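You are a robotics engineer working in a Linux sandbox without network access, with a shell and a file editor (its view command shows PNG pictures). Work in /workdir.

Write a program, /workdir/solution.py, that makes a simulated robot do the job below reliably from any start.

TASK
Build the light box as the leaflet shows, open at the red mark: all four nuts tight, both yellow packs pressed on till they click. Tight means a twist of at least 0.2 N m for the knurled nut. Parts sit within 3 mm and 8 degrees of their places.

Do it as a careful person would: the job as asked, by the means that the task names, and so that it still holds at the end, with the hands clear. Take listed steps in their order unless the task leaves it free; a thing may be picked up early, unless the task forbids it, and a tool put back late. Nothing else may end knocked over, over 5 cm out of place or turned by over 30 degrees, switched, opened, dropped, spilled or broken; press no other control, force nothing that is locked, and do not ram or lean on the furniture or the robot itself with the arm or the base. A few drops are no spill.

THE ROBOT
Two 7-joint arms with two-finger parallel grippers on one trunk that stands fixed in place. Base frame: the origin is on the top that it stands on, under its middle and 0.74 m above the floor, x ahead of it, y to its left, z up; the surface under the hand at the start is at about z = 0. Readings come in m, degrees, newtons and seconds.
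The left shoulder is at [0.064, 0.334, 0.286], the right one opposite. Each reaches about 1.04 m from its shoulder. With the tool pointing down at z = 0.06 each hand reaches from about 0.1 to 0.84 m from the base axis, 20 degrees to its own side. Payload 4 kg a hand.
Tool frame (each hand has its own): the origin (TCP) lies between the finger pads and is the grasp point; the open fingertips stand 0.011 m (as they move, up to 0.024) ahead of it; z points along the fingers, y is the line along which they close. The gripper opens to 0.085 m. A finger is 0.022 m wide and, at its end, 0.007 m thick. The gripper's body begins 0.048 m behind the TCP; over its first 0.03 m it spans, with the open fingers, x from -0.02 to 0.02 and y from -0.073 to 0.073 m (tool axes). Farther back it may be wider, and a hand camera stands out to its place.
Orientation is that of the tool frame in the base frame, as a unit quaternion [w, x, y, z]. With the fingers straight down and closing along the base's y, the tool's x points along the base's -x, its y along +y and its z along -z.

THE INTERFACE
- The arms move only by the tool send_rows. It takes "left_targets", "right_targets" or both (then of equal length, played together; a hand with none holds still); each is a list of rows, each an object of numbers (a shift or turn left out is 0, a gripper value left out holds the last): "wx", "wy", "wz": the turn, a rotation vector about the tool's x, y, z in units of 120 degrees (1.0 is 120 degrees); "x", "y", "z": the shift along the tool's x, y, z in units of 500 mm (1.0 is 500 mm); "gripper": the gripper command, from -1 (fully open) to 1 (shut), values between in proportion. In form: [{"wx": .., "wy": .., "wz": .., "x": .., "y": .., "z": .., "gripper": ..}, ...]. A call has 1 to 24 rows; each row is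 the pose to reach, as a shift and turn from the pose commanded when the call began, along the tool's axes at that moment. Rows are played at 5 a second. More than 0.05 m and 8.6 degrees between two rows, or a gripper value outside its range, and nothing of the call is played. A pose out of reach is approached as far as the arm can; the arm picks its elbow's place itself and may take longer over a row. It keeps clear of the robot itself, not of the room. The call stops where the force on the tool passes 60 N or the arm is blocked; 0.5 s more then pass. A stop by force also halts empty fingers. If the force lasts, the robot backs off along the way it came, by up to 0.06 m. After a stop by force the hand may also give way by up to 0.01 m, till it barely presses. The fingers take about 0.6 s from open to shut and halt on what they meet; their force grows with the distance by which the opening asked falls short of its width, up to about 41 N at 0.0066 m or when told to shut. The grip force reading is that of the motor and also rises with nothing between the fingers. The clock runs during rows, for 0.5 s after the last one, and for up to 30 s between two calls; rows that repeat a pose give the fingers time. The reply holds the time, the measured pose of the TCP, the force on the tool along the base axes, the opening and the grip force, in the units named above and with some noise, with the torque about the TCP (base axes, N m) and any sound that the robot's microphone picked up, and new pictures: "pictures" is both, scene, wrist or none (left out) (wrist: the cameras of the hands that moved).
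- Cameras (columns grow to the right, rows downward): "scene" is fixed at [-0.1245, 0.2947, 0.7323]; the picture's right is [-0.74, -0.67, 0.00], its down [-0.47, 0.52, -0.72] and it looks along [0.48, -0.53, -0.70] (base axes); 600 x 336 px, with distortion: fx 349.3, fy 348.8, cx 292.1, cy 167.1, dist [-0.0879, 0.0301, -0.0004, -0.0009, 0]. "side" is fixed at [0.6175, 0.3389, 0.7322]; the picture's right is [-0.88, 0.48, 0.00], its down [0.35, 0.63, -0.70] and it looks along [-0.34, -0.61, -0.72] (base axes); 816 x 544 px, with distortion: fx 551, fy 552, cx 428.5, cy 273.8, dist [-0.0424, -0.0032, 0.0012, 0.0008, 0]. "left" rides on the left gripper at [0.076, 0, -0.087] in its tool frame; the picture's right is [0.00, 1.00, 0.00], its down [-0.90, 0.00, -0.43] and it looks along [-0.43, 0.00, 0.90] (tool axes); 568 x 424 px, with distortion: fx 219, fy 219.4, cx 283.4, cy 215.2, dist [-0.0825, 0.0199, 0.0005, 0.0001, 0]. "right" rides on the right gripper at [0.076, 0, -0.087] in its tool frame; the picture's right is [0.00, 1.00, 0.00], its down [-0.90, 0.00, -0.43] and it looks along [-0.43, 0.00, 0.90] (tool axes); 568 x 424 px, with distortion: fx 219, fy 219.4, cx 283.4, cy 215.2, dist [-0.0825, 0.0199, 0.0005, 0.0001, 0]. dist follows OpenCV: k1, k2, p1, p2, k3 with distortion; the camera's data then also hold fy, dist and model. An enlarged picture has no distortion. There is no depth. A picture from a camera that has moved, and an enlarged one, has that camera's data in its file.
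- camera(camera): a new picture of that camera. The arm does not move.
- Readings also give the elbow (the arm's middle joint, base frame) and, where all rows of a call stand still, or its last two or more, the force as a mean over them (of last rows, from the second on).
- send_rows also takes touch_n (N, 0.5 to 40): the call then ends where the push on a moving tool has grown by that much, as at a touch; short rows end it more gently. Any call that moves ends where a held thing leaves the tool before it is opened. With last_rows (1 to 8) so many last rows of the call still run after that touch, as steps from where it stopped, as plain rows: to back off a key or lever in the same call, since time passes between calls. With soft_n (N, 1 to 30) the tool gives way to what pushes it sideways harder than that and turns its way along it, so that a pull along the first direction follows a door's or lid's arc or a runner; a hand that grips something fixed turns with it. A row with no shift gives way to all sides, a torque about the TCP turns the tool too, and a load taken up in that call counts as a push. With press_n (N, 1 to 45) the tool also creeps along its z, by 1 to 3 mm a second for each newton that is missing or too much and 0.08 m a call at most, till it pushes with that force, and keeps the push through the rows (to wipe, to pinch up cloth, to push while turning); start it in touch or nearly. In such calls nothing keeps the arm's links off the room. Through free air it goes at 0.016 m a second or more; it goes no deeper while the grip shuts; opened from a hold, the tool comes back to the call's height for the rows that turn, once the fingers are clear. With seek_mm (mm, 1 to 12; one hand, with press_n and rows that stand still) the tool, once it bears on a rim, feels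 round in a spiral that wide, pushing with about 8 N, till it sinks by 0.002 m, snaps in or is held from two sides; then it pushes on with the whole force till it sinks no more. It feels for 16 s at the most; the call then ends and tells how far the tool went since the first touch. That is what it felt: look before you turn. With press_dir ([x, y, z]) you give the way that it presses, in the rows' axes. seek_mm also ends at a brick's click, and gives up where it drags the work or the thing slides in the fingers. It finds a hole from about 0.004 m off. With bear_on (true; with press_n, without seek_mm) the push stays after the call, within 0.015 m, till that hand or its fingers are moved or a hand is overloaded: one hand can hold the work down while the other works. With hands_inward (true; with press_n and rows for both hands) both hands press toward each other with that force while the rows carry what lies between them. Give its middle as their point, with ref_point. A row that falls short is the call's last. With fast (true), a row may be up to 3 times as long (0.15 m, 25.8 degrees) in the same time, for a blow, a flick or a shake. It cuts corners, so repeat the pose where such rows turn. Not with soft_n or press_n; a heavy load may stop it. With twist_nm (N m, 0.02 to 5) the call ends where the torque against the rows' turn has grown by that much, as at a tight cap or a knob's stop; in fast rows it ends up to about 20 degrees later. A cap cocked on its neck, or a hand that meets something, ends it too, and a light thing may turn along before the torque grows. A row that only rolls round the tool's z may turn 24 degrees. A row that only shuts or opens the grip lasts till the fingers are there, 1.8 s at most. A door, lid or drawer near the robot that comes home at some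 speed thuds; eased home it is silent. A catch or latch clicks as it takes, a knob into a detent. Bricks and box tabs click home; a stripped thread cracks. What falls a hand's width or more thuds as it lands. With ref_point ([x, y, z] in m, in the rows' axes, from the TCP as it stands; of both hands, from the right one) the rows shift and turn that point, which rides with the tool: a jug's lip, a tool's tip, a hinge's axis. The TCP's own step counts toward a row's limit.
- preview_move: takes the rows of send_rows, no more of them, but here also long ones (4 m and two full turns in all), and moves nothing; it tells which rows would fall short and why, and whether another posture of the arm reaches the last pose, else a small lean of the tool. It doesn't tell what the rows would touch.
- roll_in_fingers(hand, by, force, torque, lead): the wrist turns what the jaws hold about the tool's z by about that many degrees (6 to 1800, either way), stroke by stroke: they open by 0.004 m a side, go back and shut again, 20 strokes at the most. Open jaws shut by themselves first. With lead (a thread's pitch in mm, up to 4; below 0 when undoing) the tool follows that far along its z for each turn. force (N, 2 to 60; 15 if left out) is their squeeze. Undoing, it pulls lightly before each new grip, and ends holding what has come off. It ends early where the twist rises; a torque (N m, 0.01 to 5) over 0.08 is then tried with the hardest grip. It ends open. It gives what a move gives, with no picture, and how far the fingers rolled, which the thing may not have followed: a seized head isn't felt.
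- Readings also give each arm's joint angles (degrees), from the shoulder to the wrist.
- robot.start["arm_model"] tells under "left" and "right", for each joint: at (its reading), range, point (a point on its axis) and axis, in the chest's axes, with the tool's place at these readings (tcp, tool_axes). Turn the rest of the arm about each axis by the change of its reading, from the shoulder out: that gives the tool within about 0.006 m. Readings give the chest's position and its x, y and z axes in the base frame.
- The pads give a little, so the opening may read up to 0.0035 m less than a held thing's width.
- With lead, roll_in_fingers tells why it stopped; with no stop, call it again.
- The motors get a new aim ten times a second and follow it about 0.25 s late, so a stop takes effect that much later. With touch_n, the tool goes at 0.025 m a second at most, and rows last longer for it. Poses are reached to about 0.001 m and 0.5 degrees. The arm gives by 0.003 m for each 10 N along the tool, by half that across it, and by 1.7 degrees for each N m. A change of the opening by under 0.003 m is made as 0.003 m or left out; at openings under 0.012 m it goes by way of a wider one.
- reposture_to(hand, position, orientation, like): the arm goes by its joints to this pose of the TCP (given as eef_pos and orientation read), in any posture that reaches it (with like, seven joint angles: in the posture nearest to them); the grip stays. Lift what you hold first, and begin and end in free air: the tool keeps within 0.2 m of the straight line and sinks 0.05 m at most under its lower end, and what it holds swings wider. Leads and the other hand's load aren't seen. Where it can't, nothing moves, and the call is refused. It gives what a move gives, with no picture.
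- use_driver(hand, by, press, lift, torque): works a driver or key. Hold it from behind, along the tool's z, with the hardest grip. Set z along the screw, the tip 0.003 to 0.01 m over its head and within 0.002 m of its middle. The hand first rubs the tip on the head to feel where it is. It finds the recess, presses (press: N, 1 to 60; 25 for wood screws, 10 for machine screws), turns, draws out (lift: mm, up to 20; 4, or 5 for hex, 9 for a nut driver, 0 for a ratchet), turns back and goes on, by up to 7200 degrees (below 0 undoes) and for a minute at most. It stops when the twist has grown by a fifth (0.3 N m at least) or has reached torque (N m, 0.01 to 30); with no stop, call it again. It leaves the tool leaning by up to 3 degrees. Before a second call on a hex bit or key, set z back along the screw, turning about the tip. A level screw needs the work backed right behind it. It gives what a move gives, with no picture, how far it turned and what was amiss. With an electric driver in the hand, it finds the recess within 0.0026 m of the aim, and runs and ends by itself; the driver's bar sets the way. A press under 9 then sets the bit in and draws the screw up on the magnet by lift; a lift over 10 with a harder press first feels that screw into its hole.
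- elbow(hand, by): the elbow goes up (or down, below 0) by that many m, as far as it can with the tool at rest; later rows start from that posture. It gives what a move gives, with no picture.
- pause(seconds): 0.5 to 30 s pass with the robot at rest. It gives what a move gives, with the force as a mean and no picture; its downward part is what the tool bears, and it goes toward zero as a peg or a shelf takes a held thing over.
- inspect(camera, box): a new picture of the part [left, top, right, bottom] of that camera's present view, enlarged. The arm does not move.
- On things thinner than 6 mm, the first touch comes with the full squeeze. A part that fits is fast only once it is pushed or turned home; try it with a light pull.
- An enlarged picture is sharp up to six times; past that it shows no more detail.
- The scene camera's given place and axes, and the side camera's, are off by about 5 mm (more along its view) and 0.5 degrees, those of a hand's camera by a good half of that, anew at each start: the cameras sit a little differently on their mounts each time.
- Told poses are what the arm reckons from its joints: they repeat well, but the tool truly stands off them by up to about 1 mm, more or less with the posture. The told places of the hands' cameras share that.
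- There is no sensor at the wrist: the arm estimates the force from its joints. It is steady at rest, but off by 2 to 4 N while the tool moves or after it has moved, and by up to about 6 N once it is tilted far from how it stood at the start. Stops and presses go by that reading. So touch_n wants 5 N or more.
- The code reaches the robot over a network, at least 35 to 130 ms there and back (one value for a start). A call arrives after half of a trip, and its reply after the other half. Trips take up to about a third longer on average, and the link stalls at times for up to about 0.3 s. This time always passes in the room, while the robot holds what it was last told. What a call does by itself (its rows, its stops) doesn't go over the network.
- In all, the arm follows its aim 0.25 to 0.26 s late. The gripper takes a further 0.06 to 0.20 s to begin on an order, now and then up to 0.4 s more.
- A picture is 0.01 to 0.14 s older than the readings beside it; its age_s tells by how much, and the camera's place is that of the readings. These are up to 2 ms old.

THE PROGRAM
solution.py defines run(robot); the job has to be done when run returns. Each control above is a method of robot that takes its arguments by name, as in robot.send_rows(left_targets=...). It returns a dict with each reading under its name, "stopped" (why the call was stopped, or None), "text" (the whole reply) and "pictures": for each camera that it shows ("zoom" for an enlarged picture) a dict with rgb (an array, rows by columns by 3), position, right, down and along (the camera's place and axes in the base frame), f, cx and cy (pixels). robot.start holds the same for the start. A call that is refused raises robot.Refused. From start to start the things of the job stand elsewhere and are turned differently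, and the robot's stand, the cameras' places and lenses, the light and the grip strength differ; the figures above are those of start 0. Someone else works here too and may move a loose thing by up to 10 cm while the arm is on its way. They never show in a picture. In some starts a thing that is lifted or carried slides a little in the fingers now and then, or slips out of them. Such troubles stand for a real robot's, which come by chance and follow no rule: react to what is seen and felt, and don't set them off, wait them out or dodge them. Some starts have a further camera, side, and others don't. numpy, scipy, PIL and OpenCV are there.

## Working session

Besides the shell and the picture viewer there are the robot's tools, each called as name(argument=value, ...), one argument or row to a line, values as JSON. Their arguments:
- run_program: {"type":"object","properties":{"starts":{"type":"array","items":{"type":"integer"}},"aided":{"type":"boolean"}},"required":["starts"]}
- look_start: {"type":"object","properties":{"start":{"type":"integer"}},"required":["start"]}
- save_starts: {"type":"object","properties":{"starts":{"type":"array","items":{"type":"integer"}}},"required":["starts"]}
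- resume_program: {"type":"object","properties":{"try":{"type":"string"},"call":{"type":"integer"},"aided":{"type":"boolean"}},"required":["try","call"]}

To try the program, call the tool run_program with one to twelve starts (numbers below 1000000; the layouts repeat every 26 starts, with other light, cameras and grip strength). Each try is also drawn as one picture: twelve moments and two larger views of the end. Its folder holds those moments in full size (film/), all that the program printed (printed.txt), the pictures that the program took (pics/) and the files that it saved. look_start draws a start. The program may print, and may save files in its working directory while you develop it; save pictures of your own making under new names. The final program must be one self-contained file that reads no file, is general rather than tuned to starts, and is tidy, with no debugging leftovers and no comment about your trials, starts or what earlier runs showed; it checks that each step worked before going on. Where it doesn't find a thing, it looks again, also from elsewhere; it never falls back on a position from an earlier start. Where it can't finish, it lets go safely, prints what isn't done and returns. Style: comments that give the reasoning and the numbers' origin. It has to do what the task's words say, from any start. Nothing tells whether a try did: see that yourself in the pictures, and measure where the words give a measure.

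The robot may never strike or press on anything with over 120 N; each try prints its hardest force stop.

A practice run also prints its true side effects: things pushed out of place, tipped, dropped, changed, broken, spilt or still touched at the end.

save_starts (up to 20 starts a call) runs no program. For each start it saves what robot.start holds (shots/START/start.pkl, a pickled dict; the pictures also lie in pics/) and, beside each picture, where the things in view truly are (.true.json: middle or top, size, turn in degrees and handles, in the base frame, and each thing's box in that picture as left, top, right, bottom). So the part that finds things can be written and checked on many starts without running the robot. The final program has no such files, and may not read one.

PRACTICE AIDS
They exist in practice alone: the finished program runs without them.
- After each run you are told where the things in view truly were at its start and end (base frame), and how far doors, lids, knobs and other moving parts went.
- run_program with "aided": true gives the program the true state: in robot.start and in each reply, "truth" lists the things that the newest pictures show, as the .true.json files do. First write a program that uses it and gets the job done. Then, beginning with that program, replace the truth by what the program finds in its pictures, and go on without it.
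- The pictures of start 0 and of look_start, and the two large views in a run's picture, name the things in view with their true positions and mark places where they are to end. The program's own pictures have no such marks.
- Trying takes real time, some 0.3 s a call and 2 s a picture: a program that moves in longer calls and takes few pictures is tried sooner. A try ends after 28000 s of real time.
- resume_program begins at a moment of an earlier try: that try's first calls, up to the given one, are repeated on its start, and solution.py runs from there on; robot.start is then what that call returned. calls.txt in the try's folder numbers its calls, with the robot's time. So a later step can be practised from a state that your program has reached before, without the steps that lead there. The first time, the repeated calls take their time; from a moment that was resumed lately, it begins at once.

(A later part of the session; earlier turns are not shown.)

```bash
cd /workdir; cat > dev/sheet.py <<'E'
import sys,cv2,numpy as np
def sheet(files,out,cols,w=None):
    ims=[cv2.imread(f) for f in files]
    w=w or max(i.shape[1] for i in ims)
    ims=[cv2.resize(i,(w,int(i.shape[0]*w/i.shape[1])),interpolation=cv2.INTER_AREA if w<i.shape[1] else cv2.INTER_CUBIC) for i in ims]
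    h=max(i.shape[0] for i in ims)
    rows=(len(ims)+cols-1)//cols
    S=np.zeros((rows*h,cols*w,3),np.uint8)
    for k,i in enumerate(ims):
        S[k//cols*h:k//cols*h+i.shape[0],k%cols*w:k%cols*w+w]=i
        cv2.putText(S,files[k][-28:],(k%cols*w+3,k//cols*h+12),0,0.4,(0,255,255),1)
    cv2.imwrite(out,S)
if __name__=='__main__':
    sheet(sys.argv[4:],sys.argv[1],int(sys.argv[2]),int(sys.argv[3]) or None)
E
python3 dev/sheet.py view/s1.png 3 600 $(for s in 0 1 2 3 4 5 6 7 8 9 10 11; do echo shots/$s/pics/000_side.png; done)
```

```text
(no output)
```

View /workdir/view/s1.png

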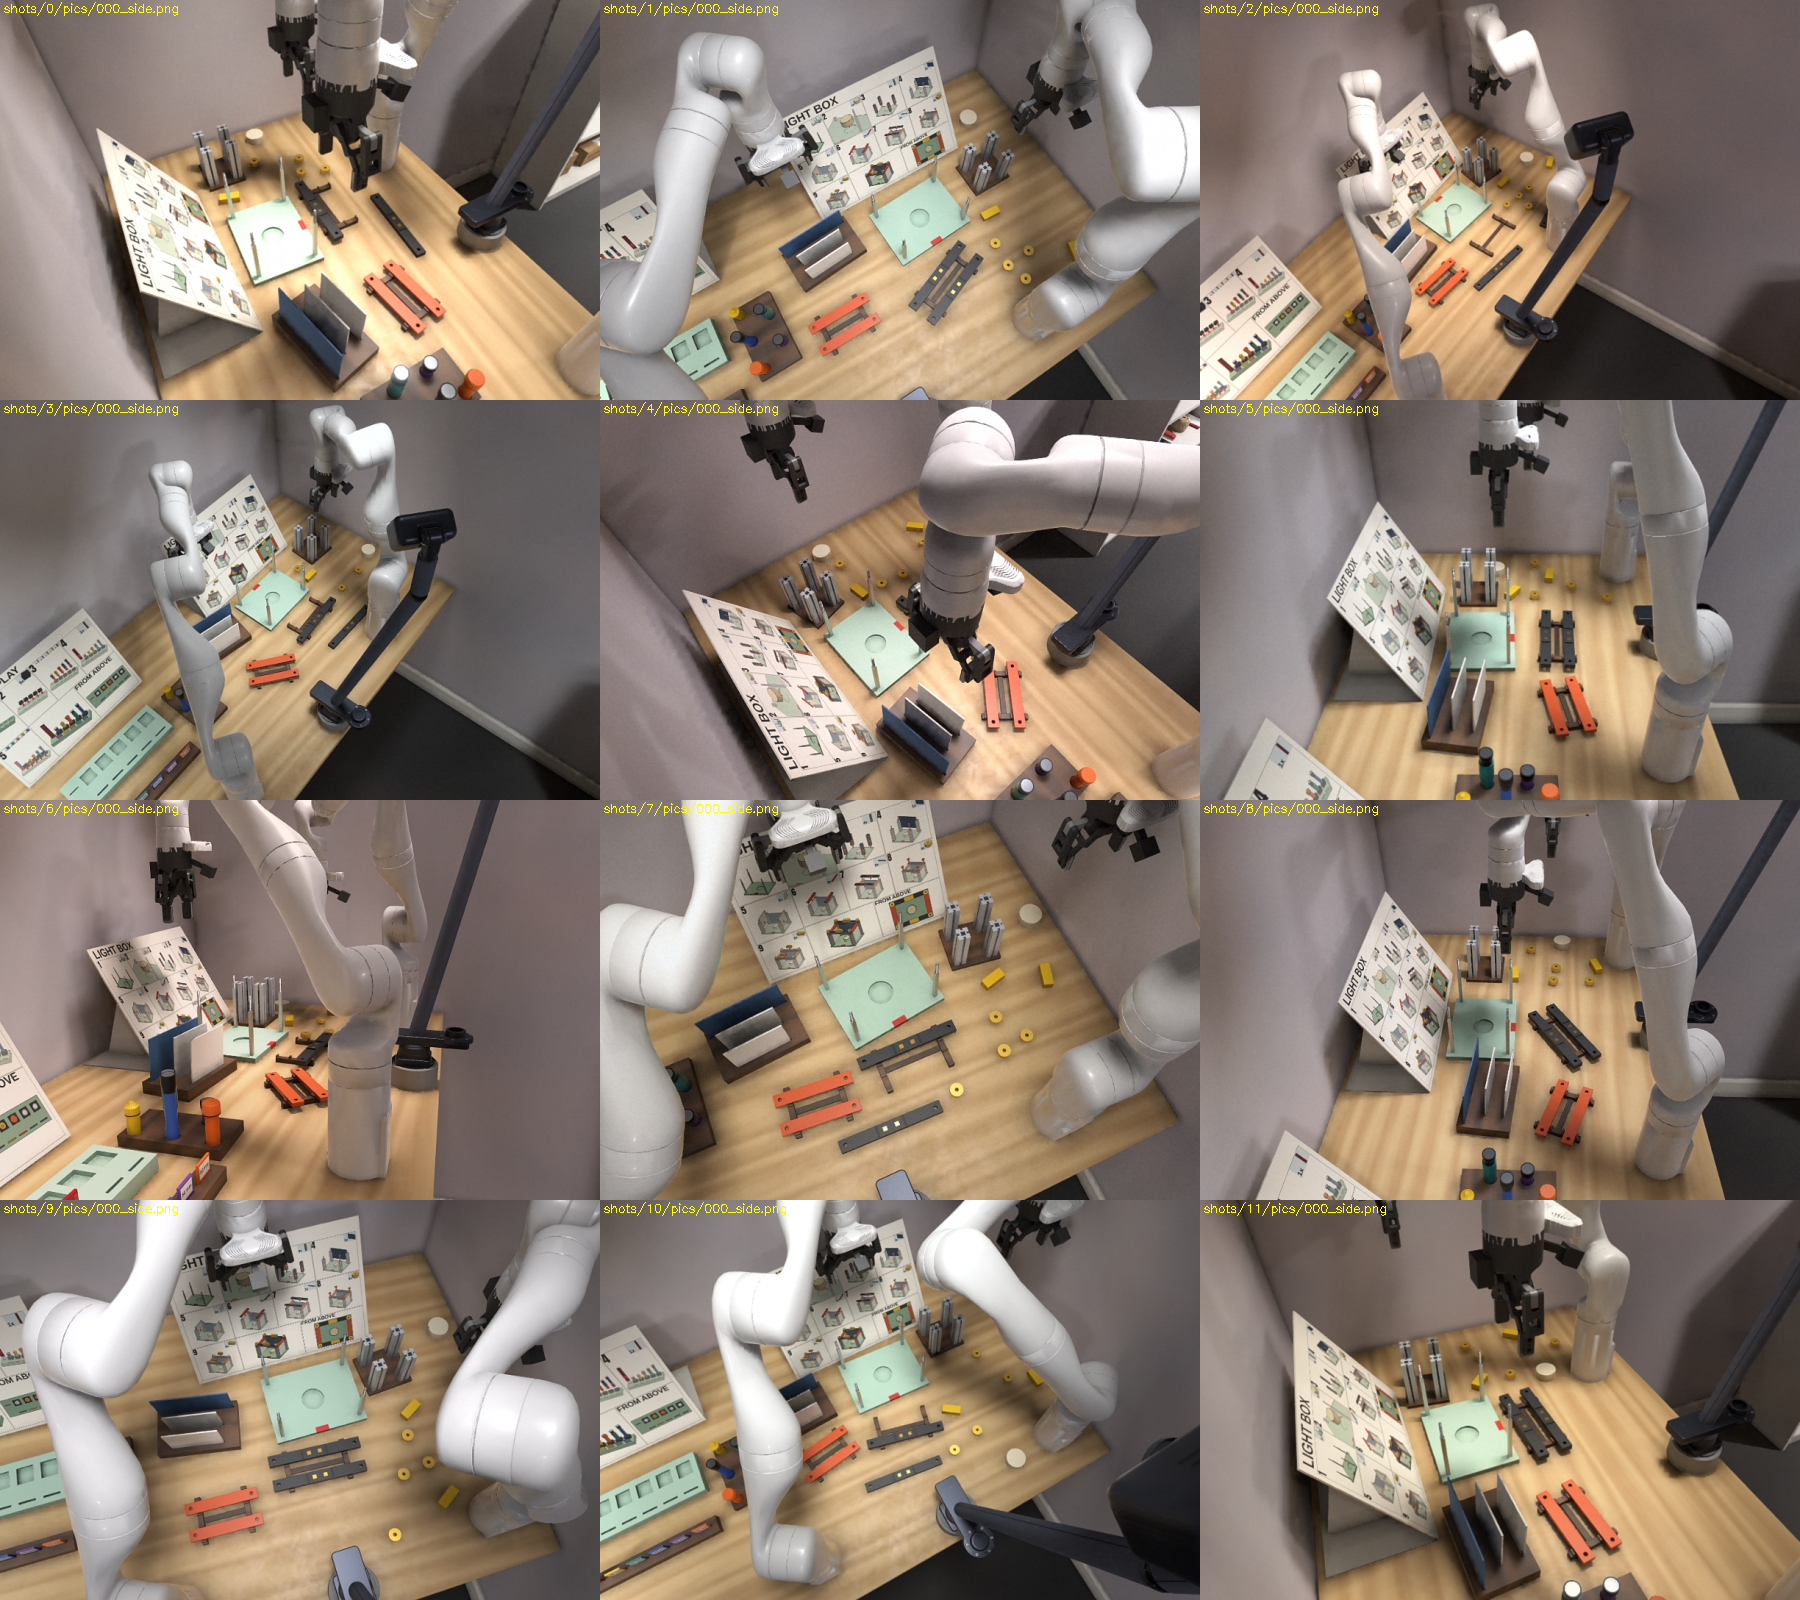

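```bash
cd /workdir; tail -n +150 dev/layouts.txt | cut -c1-150 | grep -v diffuser; cat > solution.py <<'E'
import numpy as np, cv2
def run(robot):
    print([a for a in dir(robot) if not a.startswith('_')])
    print(robot.start.get('truth'))
    r=robot.inspect(camera='side',box=[230,50,500,290])
    print(r.keys()); print(r['text'])
    print({k:{a:(b if a!='rgb' else b.shape) for a,b in p.items()} for k,p in r['pictures'].items()})
    # left hand looks at the leaflet
    for box in ([300,140,380,210],[355,110,435,180],[400,80,480,150],[270,200,350,270],[310,180,390,250],[365,150,445,220],[410,125,490,195],[290,235,370,305],[340,200,420,270],[405,165,485,235]):
        robot.inspect(camera='side',box=box)
E
```

```text
   light bar 0.195,0.008,0.020 y-101 | 0.248,-0.002,0.020 y-101 [0.204, 0.024, 0.016]
   light box base 0.403,-0.009,0.078 y-92 [0.21, 0.16, 0.156]
   sample puck 0.555,-0.352,0.012 y65 [0.05, 0.05, 0.024]
   top rail 0.271,0.199,0.016 y-95 | 0.327,0.194,0.016 y-95 [0.154, 0.024, 0.008]
== start 17 L [0.3765, 0.0097, 0.2632] R [0.273, -0.3702, 0.2857] chest [0.0001, -0.0001, 0.2858] ['scene', 'right', 'left', 'side']
   backdrop panel 0.465,0.217,0.059 y-74 [0.164, 0.003, 0.108]
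   grooved post 0.421,-0.281,0.065 y-92 | 0.423,-0.211,0.065 y-92 | 0.485,-0.283,0.065 y-92 | 0.487,-0.213,0.065 y-92 [0.024, 0.024, 0.11]
   knurled nut 0.192,-0.223,0.008 y-78 | 0.282,-0.161,0.008 y-91 | 0.371,-0.278,0.008 y7 [0.027, 0.026, 0.016]
   light bar 0.161,-0.008,0.008 y-93 | 0.216,-0.046,0.020 y-89 [0.204, 0.024, 0.016]
   light box base 0.440,-0.058,0.078 y-90 [0.21, 0.16, 0.156]
   sample puck 0.491,-0.355,0.012 y163 [0.05, 0.05, 0.024]
   top rail 0.236,0.186,0.016 y-111 | 0.288,0.166,0.016 y-111 [0.154, 0.024, 0.008]
== start 18 L [0.543, 0.0206, 0.3144] R [0.2958, -0.352, 0.2811] chest [-0.0001, -0.0001, 0.2859] ['scene', 'right', 'left', 'side']
   backdrop panel 0.445,0.232,0.059 y-89 [0.164, 0.003, 0.108]
   grooved post 0.439,-0.196,0.065 y-89 | 0.440,-0.266,0.065 y-89 | 0.503,-0.195,0.065 y-89 | 0.504,-0.265,0.065 y-89 [0.024, 0.024, 0.11]
   knurled nut 0.135,-0.174,0.008 y-123 | 0.242,-0.185,0.008 y-53 | 0.341,-0.273,0.008 y-73 [0.027, 0.026, 0.016]
   light bar 0.186,-0.017,0.020 y-103 | 0.238,-0.030,0.020 y-103 [0.204, 0.024, 0.016]
   light box base 0.419,-0.020,0.078 y-99 [0.21, 0.16, 0.156]
   sample puck 0.424,-0.355,0.012 y-35 [0.05, 0.05, 0.024]
   top rail 0.159,0.202,0.016 y-110 | 0.211,0.183,0.016 y-110 [0.154, 0.024, 0.008]
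== start 19 L [0.5429, -0.0229, 0.3152] R [0.4201, -0.345, 0.2635] chest [-0.0002, -0.0, 0.2858] ['scene', 'right', 'left', 'side']
   backdrop panel 0.488,0.188,0.059 y-90 [0.164, 0.003, 0.108]
   grooved post 0.418,-0.265,0.065 y-79 | 0.431,-0.333,0.065 y-79 | 0.480,-0.252,0.065 y-79 | 0.494,-0.321,0.065 y-79 [0.024, 0.024, 0.11]
   knurled nut 0.133,-0.254,0.008 y45 | 0.203,-0.205,0.008 y165 | 0.259,-0.203,0.008 y-163 [0.027, 0.026, 0.016]
   light bar 0.220,-0.010,0.020 y-81 | 0.273,-0.001,0.020 y-81 [0.204, 0.024, 0.016]
   light box base 0.422,-0.038,0.078 y-97 [0.21, 0.16, 0.156]
   sample puck 0.141,-0.098,0.012 y149 [0.05, 0.05, 0.024]
   top rail 0.244,0.197,0.016 y-65 | 0.295,0.221,0.016 y-65 [0.154, 0.024, 0.008]
== start 20 L [0.4515, -0.0858, 0.2784] R [0.2576, -0.3808, 0.3189] chest [0.0001, 0.0001, 0.2857] ['scene', 'right', 'left', 'side']
   backdrop panel 0.451,0.089,0.059 y-83 [0.164, 0.003, 0.108]
   grooved post 0.410,-0.418,0.065 y-102 | 0.425,-0.349,0.065 y-102 | 0.473,-0.431,0.065 y-102 | 0.488,-0.363,0.065 y-102 [0.024, 0.024, 0.11]
   knurled nut 0.139,-0.396,0.008 y59 | 0.144,-0.202,0.008 y176 | 0.277,-0.322,0.008 y-5 [0.027, 0.026, 0.016]
   light bar 0.171,0.000,0.008 y-89 | 0.230,-0.180,0.020 y-90 [0.204, 0.024, 0.016]
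   light box base 0.403,-0.178,0.078 y-89 [0.21, 0.16, 0.156]
   sample puck 0.475,-0.520,0.012 y71 [0.05, 0.05, 0.024]
   top rail 0.240,0.087,0.016 y-80 | 0.295,0.096,0.016 y-80 [0.154, 0.024, 0.008]
== start 21 L [0.5433, -0.0017, 0.3245] R [0.4031, -0.488, 0.3403] chest [-0.0001, -0.0001, 0.2861] ['scene', 'right', 'left', 'side']
   backdrop panel 0.488,0.071,0.059 y-79 [0.164, 0.003, 0.108]
   grooved post 0.413,-0.415,0.065 y-96 | 0.420,-0.345,0.065 y-96 | 0.476,-0.422,0.065 y-96 | 0.484,-0.353,0.065 y-96 [0.024, 0.024, 0.11]
   knurled nut 0.213,-0.313,0.008 y171 | 0.225,-0.394,0.008 y-49 | 0.286,-0.363,0.008 y-74 [0.027, 0.026, 0.016]
   light bar 0.174,0.078,0.008 y87 | 0.221,-0.160,0.020 y-90 [0.204, 0.024, 0.016]
   light box base 0.433,-0.184,0.078 y-87 [0.21, 0.16, 0.156]
   sample puck 0.112,-0.235,0.012 y80 [0.05, 0.05, 0.024]
   top rail 0.261,0.037,0.016 y-100 | 0.316,0.027,0.016 y-100 [0.154, 0.024, 0.008]
== start 22 L [0.5752, -0.0047, 0.2769] R [0.3088, -0.3411, 0.3295] chest [0.0001, -0.0, 0.2857] ['scene', 'right', 'left', 'side']
   backdrop panel 0.491,0.214,0.059 y-97 [0.164, 0.003, 0.108]
   grooved post 0.403,-0.187,0.065 y-82 | 0.413,-0.256,0.065 y-82 | 0.467,-0.178,0.065 y-82 | 0.476,-0.247,0.065 y-82 [0.024, 0.024, 0.11]
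   knurled nut 0.112,-0.203,0.008 y-49 | 0.145,-0.285,0.008 y-73 | 0.260,-0.189,0.008 y34 [0.027, 0.026, 0.016]
   light bar 0.220,-0.007,0.020 y-80 | 0.273,0.002,0.020 y-80 [0.204, 0.024, 0.016]
   light box base 0.433,-0.025,0.078 y-92 [0.21, 0.16, 0.156]
   sample puck 0.340,-0.357,0.012 y-90 [0.05, 0.05, 0.024]
   top rail 0.271,0.212,0.016 y-100 | 0.326,0.202,0.016 y-100 [0.154, 0.024, 0.008]
== start 23 L [0.5428, 0.0217, 0.3376] R [0.3951, -0.3725, 0.3015] chest [0.0, 0.0, 0.2859] ['scene', 'right', 'left', 'side']
   backdrop panel 0.458,0.224,0.059 y-97 [0.164, 0.003, 0.108]
   grooved post 0.409,-0.243,0.065 y-109 | 0.432,-0.177,0.065 y-109 | 0.469,-0.264,0.065 y-109 | 0.492,-0.198,0.065 y-109 [0.024, 0.024, 0.11]
   knurled nut 0.096,-0.081,0.008 y95 | 0.128,-0.243,0.008 y45 | 0.283,-0.165,0.008 y-36 [0.027, 0.026, 0.016]
   light bar 0.185,0.007,0.020 y-101 | 0.238,-0.003,0.020 y-101 [0.204, 0.024, 0.016]
   light box base 0.415,-0.015,0.078 y-85 [0.21, 0.16, 0.156]
   sample puck 0.432,-0.348,0.012 y-62 [0.05, 0.05, 0.024]
   top rail 0.235,0.208,0.016 y-84 | 0.291,0.215,0.016 y-84 [0.154, 0.024, 0.008]
== start 24 L [0.3719, -0.0594, 0.266] R [0.4501, -0.5966, 0.2815] chest [-0.0001, -0.0001, 0.2858] ['scene', 'right', 'left', 'side']
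   backdrop panel 0.456,-0.091,0.059 y-88 [0.164, 0.003, 0.108]
   grooved post 0.405,-0.594,0.065 y-95 | 0.411,-0.525,0.065 y-95 | 0.469,-0.600,0.065 y-95 | 0.475,-0.530,0.065 y-95 [0.024, 0.024, 0.11]
   knurled nut 0.182,-0.440,0.008 y-95 | 0.224,-0.650,0.008 y129 | 0.306,-0.567,0.008 y42 [0.027, 0.026, 0.016]
   light bar 0.156,-0.532,0.008 y-173 | 0.156,-0.151,0.008 y-106 [0.204, 0.024, 0.016]
   light box base 0.414,-0.325,0.078 y-96 [0.21, 0.16, 0.156]
   sample puck 0.430,-0.672,0.012 y-143 [0.05, 0.05, 0.024]
   top rail 0.253,-0.108,0.016 y-78 | 0.307,-0.097,0.016 y-78 [0.154, 0.024, 0.008]
== start 25 L [0.3742, -0.0412, 0.2684] R [0.2978, -0.4551, 0.2918] chest [0.0001, -0.0, 0.2858] ['scene', 'right', 'left', 'side']
   backdrop panel 0.478,-0.058,0.059 y-107 [0.164, 0.003, 0.108]
   grooved post 0.405,-0.502,0.065 y-85 | 0.411,-0.572,0.065 y-85 | 0.469,-0.497,0.065 y-85 | 0.474,-0.567,0.065 y-85 [0.024, 0.024, 0.11]
   knurled nut 0.263,-0.417,0.008 y129 | 0.264,-0.511,0.008 y56 | 0.290,-0.350,0.008 y83 [0.027, 0.026, 0.016]
   light bar 0.169,-0.003,0.008 y101 | 0.183,-0.250,0.020 y-87 [0.204, 0.024, 0.016]
   light box base 0.412,-0.296,0.078 y-89 [0.21, 0.16, 0.156]
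   sample puck 0.617,-0.558,0.012 y-149 [0.05, 0.05, 0.024]
   top rail 0.245,-0.061,0.016 y-95 | 0.301,-0.066,0.016 y-95 [0.154, 0.024, 0.008]
```

run_program(
  starts=[1],
  aided=true,
)

```text
start 1: the program ran to its end; ended at 1 s after 11 calls; force stops 0; side effects: none; picture: runs/004_start1/film.png
truly, at the start (base frame, m): light box base middle [0.414, -0.236, 0.078], turned -87.0 degrees; grooved post middle [0.472, -0.42, 0.065], turned -90.0 degrees; grooved post middle [0.472, -0.49, 0.065], turned -90.0 degrees; grooved post middle [0.408, -0.42, 0.065], turned -90.0 degrees; grooved post middle [0.408, -0.49, 0.065], turned -90.0 degrees; diffuser panel middle [0.416, 0.013, 0.059], turned -86.0 degrees; diffuser panel middle [0.456, 0.015, 0.059], turned -86.0 degrees; backdrop panel middle [0.496, 0.018, 0.059], turned -86.0 degrees; sample puck middle [0.598, -0.515, 0.012], turned -166.0 degrees; top rail middle [0.253, 0.055, 0.016], turned -90.0 degrees; light bar middle [0.212, -0.214, 0.02], turned -69.0 degrees; top rail middle [0.309, 0.054, 0.016], turned -90.0 degrees; light bar middle [0.263, -0.195, 0.02], turned -69.0 degrees; knurled nut middle [0.143, -0.374, 0.008], turned 174.0 degrees; knurled nut middle [0.196, -0.423, 0.008], turned -49.0 degrees; knurled nut middle [0.255, -0.363, 0.008], turned -104.0 degrees
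truly, at the end (base frame, m): light box base middle [0.414, -0.236, 0.078], turned -87.0 degrees; grooved post middle [0.472, -0.42, 0.065], turned -90.0 degrees; grooved post middle [0.472, -0.49, 0.065], turned -90.0 degrees; grooved post middle [0.408, -0.42, 0.065], turned -90.0 degrees; grooved post middle [0.408, -0.49, 0.065], turned -90.0 degrees; diffuser panel middle [0.416, 0.013, 0.059], turned -86.0 degrees; diffuser panel middle [0.456, 0.015, 0.059], turned -86.0 degrees; backdrop panel middle [0.496, 0.018, 0.059], turned -86.0 degrees; sample puck middle [0.598, -0.515, 0.012], turned -166.0 degrees; top rail middle [0.253, 0.055, 0.016], turned -90.0 degrees; light bar middle [0.212, -0.214, 0.02], turned -69.0 degrees; top rail middle [0.309, 0.054, 0.016], turned -90.0 degrees; light bar middle [0.263, -0.195, 0.02], turned -69.0 degrees; knurled nut middle [0.143, -0.374, 0.008], turned 174.0 degrees; knurled nut middle [0.196, -0.423, 0.008], turned -49.0 degrees; knurled nut middle [0.255, -0.363, 0.008], turned -104.0 degrees
e': [0.024, 0.024, 0.11], 'yaw': -90.0, 'tilt': 0, 'foot_top_z': [0.01, 0.12]}, {'name': 'grooved post', 'centre': [0.472, -0.49, 0.065], 'size': [0.024, 0.024, 0.11], 'yaw': -90.0, 'tilt': 0, 'foot_top_z': [0.01, 0.12]}, {'name': 'grooved post', 'centre': [0.408, -0.42, 0.065], 'size': [0.024, 0.024, 0.11], 'yaw': -90.0, 'tilt': 0, 'foot_top_z': [0.01, 0.12]}, {'name': 'grooved post', 'centre': [0.408, -0.49, 0.065], 'size': [0.024, 0.024, 0.11], 'yaw': -90.0, 'tilt': 0, 'foot_top_z': [0.01, 0.12]}, {'name': 'diffuser panel', 'centre': [0.416, 0.013, 0.059], 'size': [0.114, 0.003, 0.108], 'yaw': -86.0, 'tilt': 2, 'foot_top_z': [0.005, 0.113]}, {'name': 'diffuser panel', 'centre': [0.456, 0.015, 0.059], 'size': [0.114, 0.003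, 0.108], 'yaw': -86.0, 'tilt': 2, 'foot_top_z': [0.005, 0.113]}, {'name': 'backdrop panel', 'centre': [0.496, 0.018, 0.059], 'size': [0.164, 0.003, 0.108], 'yaw': -86.0, 'tilt': 2, 'foot_top_z': [0.005, 0.113]}, {'name': 'sample puck', 'centre': [0.598, -0.515, 0.012], 'size': [0.05, 0.05, 0.024], 'yaw': -166.0, 'tilt': 0, 'foot_top_z': [0.0, 0.024]}, {'name': 'top rail', 'centre': [0.253, 0.055, 0.016], 'size': [0.154, 0.024, 0.008], 'yaw': -90.0, 'tilt': 0, 'foot_top_z': [0.012, 0.02]}, {'name': 'light bar', 'centre': [0.212, -0.214, 0.02], 'size': [0.204, 0.024, 0.016], 'yaw': -69.0, 'tilt': 0, 'foot_top_z': [0.012, 0.028]}, {'name': 'top rail', 'centre': [0.309, 0.054, 0.016], 'size': [0.154, 0.024, 0.008], 'yaw': -90.0, 'tilt': 0, 'foot_top_z': [0.012, 0.02]}, {'name': 'light bar', 'centre': [0.263, -0.195, 0.02], 'size': [0.204, 0.024, 0.016], 'yaw': -69.0, 'tilt': 0, 'foot_top_z': [0.012, 0.028]}, {'name': 'knurled nut', 'centre': [0.143, -0.374, 0.008], 'size': [0.027, 0.026, 0.016], 'yaw': 174.0, 'tilt': 0, 'foot_top_z': [0.0, 0.016]}, {'name': 'knurled nut', 'centre': [0.196, -0.423, 0.008], 'size': [0.027, 0.026, 0.016], 'yaw': -49.0, 'tilt': 0, 'foot_top_z': [0.0, 0.016]}, {'name': 'knurled nut', 'centre': [0.255, -0.363, 0.008], 'size': [0.027, 0.026, 0.016], 'yaw': -104.0, 'tilt': 0, 'foot_top_z': [0.0, 0.016]}]
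dict_keys(['stopped', 'text', '2.23 times; it has an f, cx and cy of its own', 'truth', 'pictures'])
2.23 times; it has an f, cx and cy of its own
{'zoom': {'position': array([ 0.0844, -0.0103,  1.0648]), 'right': array([-0.5259, -0.8505,  0.    ]), 'down': array([-0.7854,  0.4857, -0.3838]), 'along': array([ 0.3264, -0.2019, -0.9234]), 'f': 1316.3, 'cx': 552.1, 'cy': 505.7, 'age_s': 0.032, 'rgb': (542, 816, 3)}}
```

```bash
cd /workdir; ls runs/004_start1 runs/004_start1/pics; cat runs/004_start1/calls.txt; head -c 600 runs/004_start1/printed.txt
```

```text
runs/004_start1:
calls.txt
film
film.png
pics
printed.txt
solution.py

runs/004_start1/pics:
000_left.json
000_left.png
000_right.json
000_right.png
000_scene.json
000_scene.png
000_side.json
000_side.png
001_zoom.json
001_zoom.png
002_zoom.json
002_zoom.png
003_zoom.json
003_zoom.png
004_zoom.json
004_zoom.png
005_zoom.json
005_zoom.png
006_zoom.json
006_zoom.png
007_zoom.json
007_zoom.png
008_zoom.json
008_zoom.png
009_zoom.json
009_zoom.png
010_zoom.json
010_zoom.png
011_zoom.json
011_zoom.png
1 0.1 s inspect
2 0.1 s inspect
3 0.2 s inspect
4 0.3 s inspect
5 0.4 s inspect
6 0.4 s inspect
7 0.5 s inspect
8 0.6 s inspect
9 0.7 s inspect
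10 0.7 s inspect
11 0.8 s inspect
['Refused', 'start']
[{'name': 'light box base', 'centre': [0.414, -0.236, 0.078], 'size': [0.21, 0.16, 0.156], 'yaw': -87.0, 'tilt': 0, 'foot_top_z': [0.0, 0.156]}, {'name': 'grooved post', 'centre': [0.472, -0.42, 0.065], 'size': [0.024, 0.024, 0.11], 'yaw': -90.0, 'tilt': 0, 'foot_top_z': [0.01, 0.12]}, {'name': 'grooved post', 'centre': [0.472, -0.49, 0.065], 'size': [0.024, 0.024, 0.11], 'yaw': -90.0, 'tilt': 0, 'foot_top_z': [0.01, 0.12]}, {'name': 'grooved post', 'centre': [0.408, -0.42, 0.065], 'size': [0.024, 0.024, 0.11], 'yaw': -90.0, 'tilt': 0, 'foot_top_z': [0.01, 0.12]}, {'name':
```

View /workdir/runs/004_start1/pics/001_zoom.png

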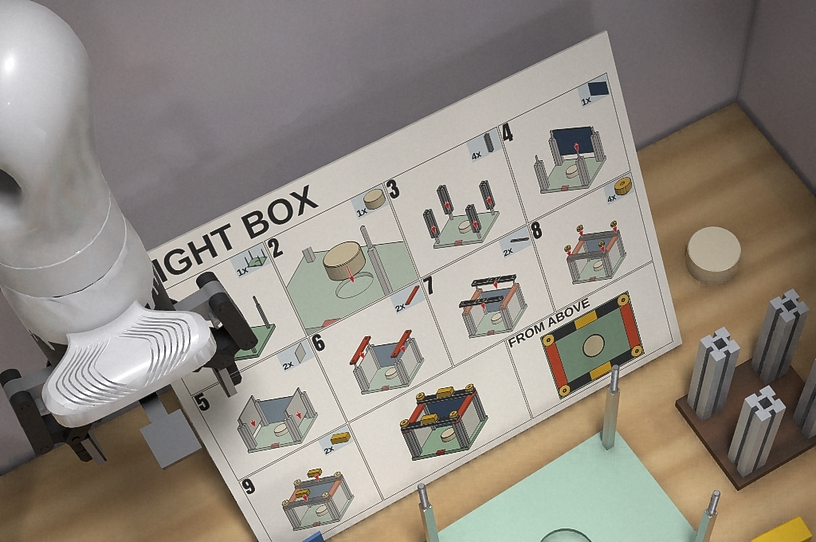

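```bash
cd /workdir; python3 dev/sheet.py view/s1.png 3 600 runs/004_start1/pics/00{2,3,4,5,6,7,8,9}_zoom.png runs/004_start1/pics/01{0,1}_zoom.png
```

```text
(no output)
```

View /workdir/view/s1.png

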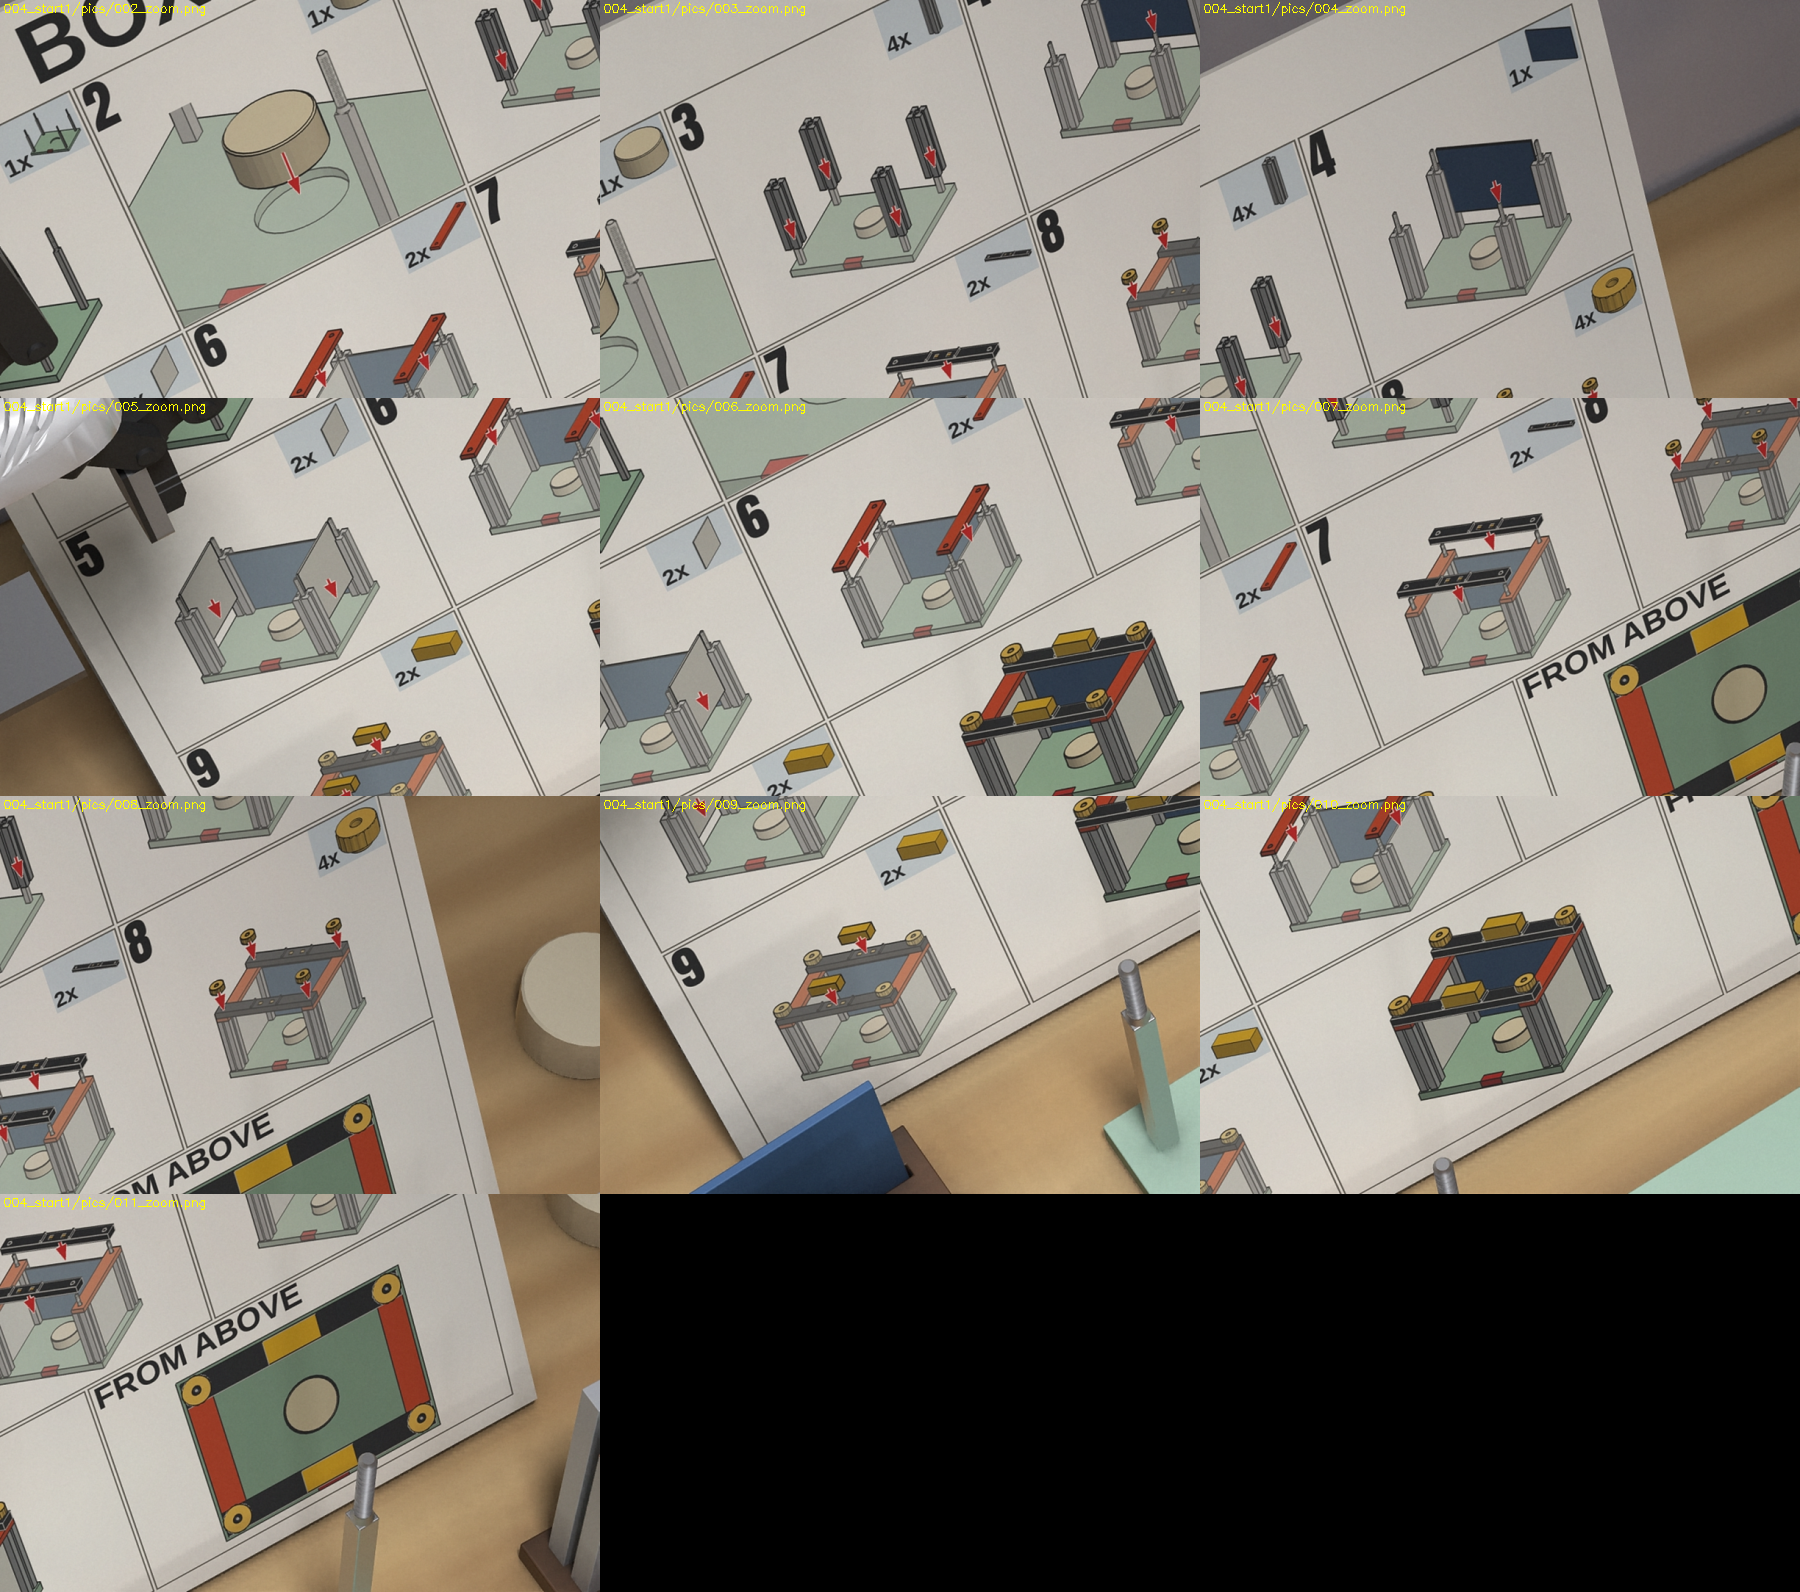

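```bash
cd /workdir; cat > dev/lib0.py <<'E'
import numpy as np, cv2, time, pickle
from scipy.spatial.transform import Rotation as Rot
DOWN=np.diag([-1.,1.,-1.])
def Rz(d): return Rot.from_euler('z',d,degrees=True).as_matrix()
def tool(yaw,pitch=0,roll=0): return Rz(yaw)@DOWN@Rot.from_euler('yx',[pitch,roll],degrees=True).as_matrix()
def qmat(q): return Rot.from_quat([q[1],q[2],q[3],q[0]]).as_matrix()
def yaw_of(R): return np.degrees(np.arctan2(-R[0,1],R[1,1]))
class Arm:
    def __init__(s,robot,name,st):
        s.robot,s.name,s.st=robot,name,st
    @property
    def p(s): return np.array(s.st[s.name+'_eef_pos'])
    @property
    def R(s): return qmat(s.st[s.name+'_orientation'])
    def show(s,tag=''):
        n=s.name;t=s.st
        print(tag,'t',t['clock'],'p',t[n+'_eef_pos'],'yaw %.2f'%yaw_of(s.R),'z',np.round(s.R[:,2],4),'F',t[n+'_contact_force'],'T',t[n+'_wrist_torque'],'w',t[n+'_grip_width'],t[n+'_grip_force'],'j',t[n+'_joint angles'],t.get('stopped'))
    def call(s,fn,**k):
        r=getattr(s.robot,fn)(**k); s.st.update(r); return r
    def rows(s,p=None,R=None,turn=None,step=0.04,ang=8.,grip=None,hold=0):
        p0,R0=s.p,s.R
        d=np.zeros(3) if p is None else R0.T@(np.array(p)-p0)
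        w=np.zeros(3) if R is None else Rot.from_matrix(R0.T@R).as_rotvec(degrees=True)
        if turn is not None: w=np.array([0,0,-turn],float)
        n=max(1,int(np.ceil(max(np.linalg.norm(d)/step,np.linalg.norm(w)/ang))))
        out=[]
        for i in list(range(1,n+1))+[n]*hold:
            a=d*i/n/0.5;b=w*i/n/120
            r=dict(x=a[0],y=a[1],z=a[2],wx=b[0],wy=b[1],wz=b[2])
            if grip is not None:r['gripper']=grip
            out.append({k:float(v) for k,v in r.items()})
        return out
    def send(s,rows,**k):
        return s.call('send_rows',**{s.name+'_targets':rows},**k)
    def go(s,p=None,R=None,step=0.04,grip=None,hold=0,**k):
        for _ in range(5):
            rows=s.rows(p,R,step=step,grip=grip,hold=hold)
            r=s.send(rows[:24],**k)
            if len(rows)<=24 or r['stopped']: break
        return r
    def turn(s,d):
        return s.send(s.rows(turn=d,ang=20))
    def grip(s,w,**k):
        return s.send([{'gripper':float(np.clip(1-2*w/0.085,-1,1))}],**k)
    def pic(s): return s.robot.camera(camera=s.name)['pictures'][s.name]
    def zoom(s,c,P,half):
        u,v=proj(c,P); return s.robot.inspect(camera=s.name,box=[int(u-half),int(v-half*.75),int(u+half),int(v+half*.75)])['pictures']['zoom']
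def proj(c,P):
    d=np.array(P)-c['position']; z=d@c['along']; x=d@c['right']/z; y=d@c['down']/z
    if 'dist' in c:
        k1,k2,p1,p2,k3=c['dist']; r=x*x+y*y; g=1+k1*r+k2*r*r
        x,y=x*g+2*p1*x*y+p2*(r+2*x*x),y*g+p1*(r+2*y*y)+2*p2*x*y
    return np.stack([c['cx']+c['f']*x,c['cy']+c.get('fy',c['f'])*y],-1)
def arms(robot):
    st=dict(robot.start); return Arm(robot,'left',st),Arm(robot,'right',st)
E
cat > dev/x1.py <<'E'
def run(robot):
    L,A=arms(robot)
    t0=time.time()
    r=L.go([0.35,0.35,0.35]); print(r['text']); L.show()
    A.turn(90);A.show()
    def look(P,yaw,h,halves):
        # camera straight above P
        R=tool(yaw); cam=np.array(P)+[0,0,h]
        p=cam-R@np.array([0.076,0,-0.087])
        A.go([A.p[0],A.p[1],0.25]); A.go([p[0],p[1],0.25],R); A.go(p,R);A.show('a');A.go(p,R); A.show('b')
        c=A.pic()
        for hf in halves:
            z=A.zoom(c,P,hf); print({k:(v if k!='rgb' else v.shape) for k,v in z.items()})
        print('real',time.time()-t0)
    look([0.44,-0.455,0.12],90,0.13,[100,47])
    look([0.414,-0.236,0.12],90,0.18,[150])
    look([0.456,0.015,0.11],90,0.15,[150])
    look([0.28,0.055,0.02],90,0.15,[150])
    look([0.24,-0.205,0.02],90,0.15,[150,47])
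    look([0.255,-0.363,0.016],90,0.13,[47])
    look([0.33,-0.39,0.016],90,0.13,[100])
E
cat dev/lib0.py dev/x1.py > solution.py
```

```text
(no output)
```

run_program(
  starts=[1],
)

```text
start 1: the program crashed; ended at 29 s after 27 calls; force stops 0; side effects: none; picture: runs/005_start1/film.png
truly, at the start (base frame, m): light box base middle [0.414, -0.236, 0.078], turned -87.0 degrees; grooved post middle [0.472, -0.42, 0.065], turned -90.0 degrees; grooved post middle [0.472, -0.49, 0.065], turned -90.0 degrees; grooved post middle [0.408, -0.42, 0.065], turned -90.0 degrees; grooved post middle [0.408, -0.49, 0.065], turned -90.0 degrees; diffuser panel middle [0.416, 0.013, 0.059], turned -86.0 degrees; diffuser panel middle [0.456, 0.015, 0.059], turned -86.0 degrees; backdrop panel middle [0.496, 0.018, 0.059], turned -86.0 degrees; sample puck middle [0.598, -0.515, 0.012], turned -166.0 degrees; top rail middle [0.253, 0.055, 0.016], turned -90.0 degrees; light bar middle [0.212, -0.214, 0.02], turned -69.0 degrees; top rail middle [0.309, 0.054, 0.016], turned -90.0 degrees; light bar middle [0.263, -0.195, 0.02], turned -69.0 degrees; knurled nut middle [0.143, -0.374, 0.008], turned 174.0 degrees; knurled nut middle [0.196, -0.423, 0.008], turned -49.0 degrees; knurled nut middle [0.255, -0.363, 0.008], turned -104.0 degrees
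truly, at the end (base frame, m): light box base middle [0.414, -0.236, 0.078], turned -87.0 degrees; grooved post middle [0.472, -0.42, 0.065], turned -90.0 degrees; grooved post middle [0.472, -0.49, 0.065], turned -90.0 degrees; grooved post middle [0.408, -0.42, 0.065], turned -90.0 degrees; grooved post middle [0.408, -0.49, 0.065], turned -90.0 degrees; diffuser panel middle [0.416, 0.013, 0.059], turned -86.0 degrees; diffuser panel middle [0.456, 0.015, 0.059], turned -86.0 degrees; backdrop panel middle [0.496, 0.018, 0.059], turned -86.0 degrees; sample puck middle [0.598, -0.515, 0.012], turned -166.0 degrees; top rail middle [0.253, 0.055, 0.016], turned -90.0 degrees; light bar middle [0.212, -0.214, 0.02], turned -69.0 degrees; top rail middle [0.309, 0.054, 0.016], turned -90.0 degrees; light bar middle [0.263, -0.195, 0.02], turned -69.0 degrees; knurled nut middle [0.143, -0.374, 0.008], turned 174.0 degrees; knurled nut middle [0.196, -0.423, 0.008], turned -49.0 degrees; knurled nut middle [0.255, -0.363, 0.008], turned -104.0 degrees
8 p [0.4139, -0.1604, 0.2142] yaw 90.16 z [ 0.0014  0.0042 -1.    ] F [0.5, 0.3, -0.9] T [-0.1, 0.06, -0.06] w 0.0852 0.0 j [-3.3, 21.7, -38.4, 103.4, 15.2, 60.0, -130.7] None
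{'position': array([ 0.4132, -0.2365,  0.2986]), 'right': array([-1.    , -0.0011, -0.0014]), 'down': array([-0.0017,  0.9017,  0.4324]), 'along': array([ 8.000e-04,  4.324e-01, -9.017e-01]), 'f': 376.7, 'cx': 286.7, 'cy': 403.8, 'age_s': 0.019, 'rgb': (421, 568, 3)}
real 11.698719024658203
a t 22.4 p [0.4558, 0.0901, 0.1727] yaw 90.00 z [-0.0042 -0.0014 -1.    ] F [1.5, 1.2, 0.1] T [-0.29, 0.21, -0.11] w 0.0852 0.0 j [30.7, 47.0, -33.4, 67.6, 24.9, 72.5, -152.9] None
b t 23.1 p [0.4554, 0.0915, 0.1723] yaw 90.00 z [ 0.0057 -0.0028 -1.    ] F [0.7, 0.7, 0.0] T [-0.25, 0.1, -0.04] w 0.0852 0.1 j [31.0, 46.9, -33.2, 67.8, 25.1, 72.0, -153.3] None
{'position': array([0.4543, 0.0157, 0.2579]), 'right': array([-1.0e+00,  8.0e-04, -5.2e-03]), 'down': array([-0.0015,  0.9038,  0.4281]), 'along': array([ 0.0051,  0.4281, -0.9037]), 'f': 378.2, 'cx': 288.7, 'cy': 405.4, 'age_s': 0.031, 'rgb': (421, 568, 3)}
real 15.49044942855835
a t 28.2 p [0.2806, 0.1319, 0.0824] yaw 90.00 z [-0.0028  0.     -1.    ] F [2.5, -0.3, -0.4] T [-0.09, 0.47, 0.0] w 0.0852 0.1 j [58.2, 42.0, -9.9, 90.2, 8.6, 48.6, -161.3] None
b t 29.1 p [0.2801, 0.1316, 0.0831] yaw 90.00 z [-0.0028  0.     -1.    ] F [2.5, -0.4, -0.5] T [-0.02, 0.41, -0.09] w 0.0852 0.1 j [58.2, 41.9, -10.0, 90.3, 8.6, 48.6, -161.4] None
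Traceback (most recent call last):
  File "solution.py", line 73, in run
    look([0.28,0.055,0.02],90,0.15,[150])
    ~~~~^^^^^^^^^^^^^^^^^^^^^^^^^^^^^^^^^
  File "solution.py", line 68, in look
    z=A.zoom(c,P,hf); print({k:(v if k!='rgb' else v.shape) for k,v in z.items()})
  File "solution.py", line 47, in zoom
    u,v=proj(c,P); return s.robot.inspect(camera=s.name,box=[int(u-half),int(v-half*.75),int(u+half),int(v+half*.75)])['pictures']['zoom']
                          ~~~~~~~~~~~~~~~^^^^^^^^^^^^^^^^^^^^^^^^^^^^^^^^^^^^^^^^^^^^^^^^^^^^^^^^^^^^^^^^^^^^^^^^^^^^^
Refused: -1 is not a number from 0 to 424
```

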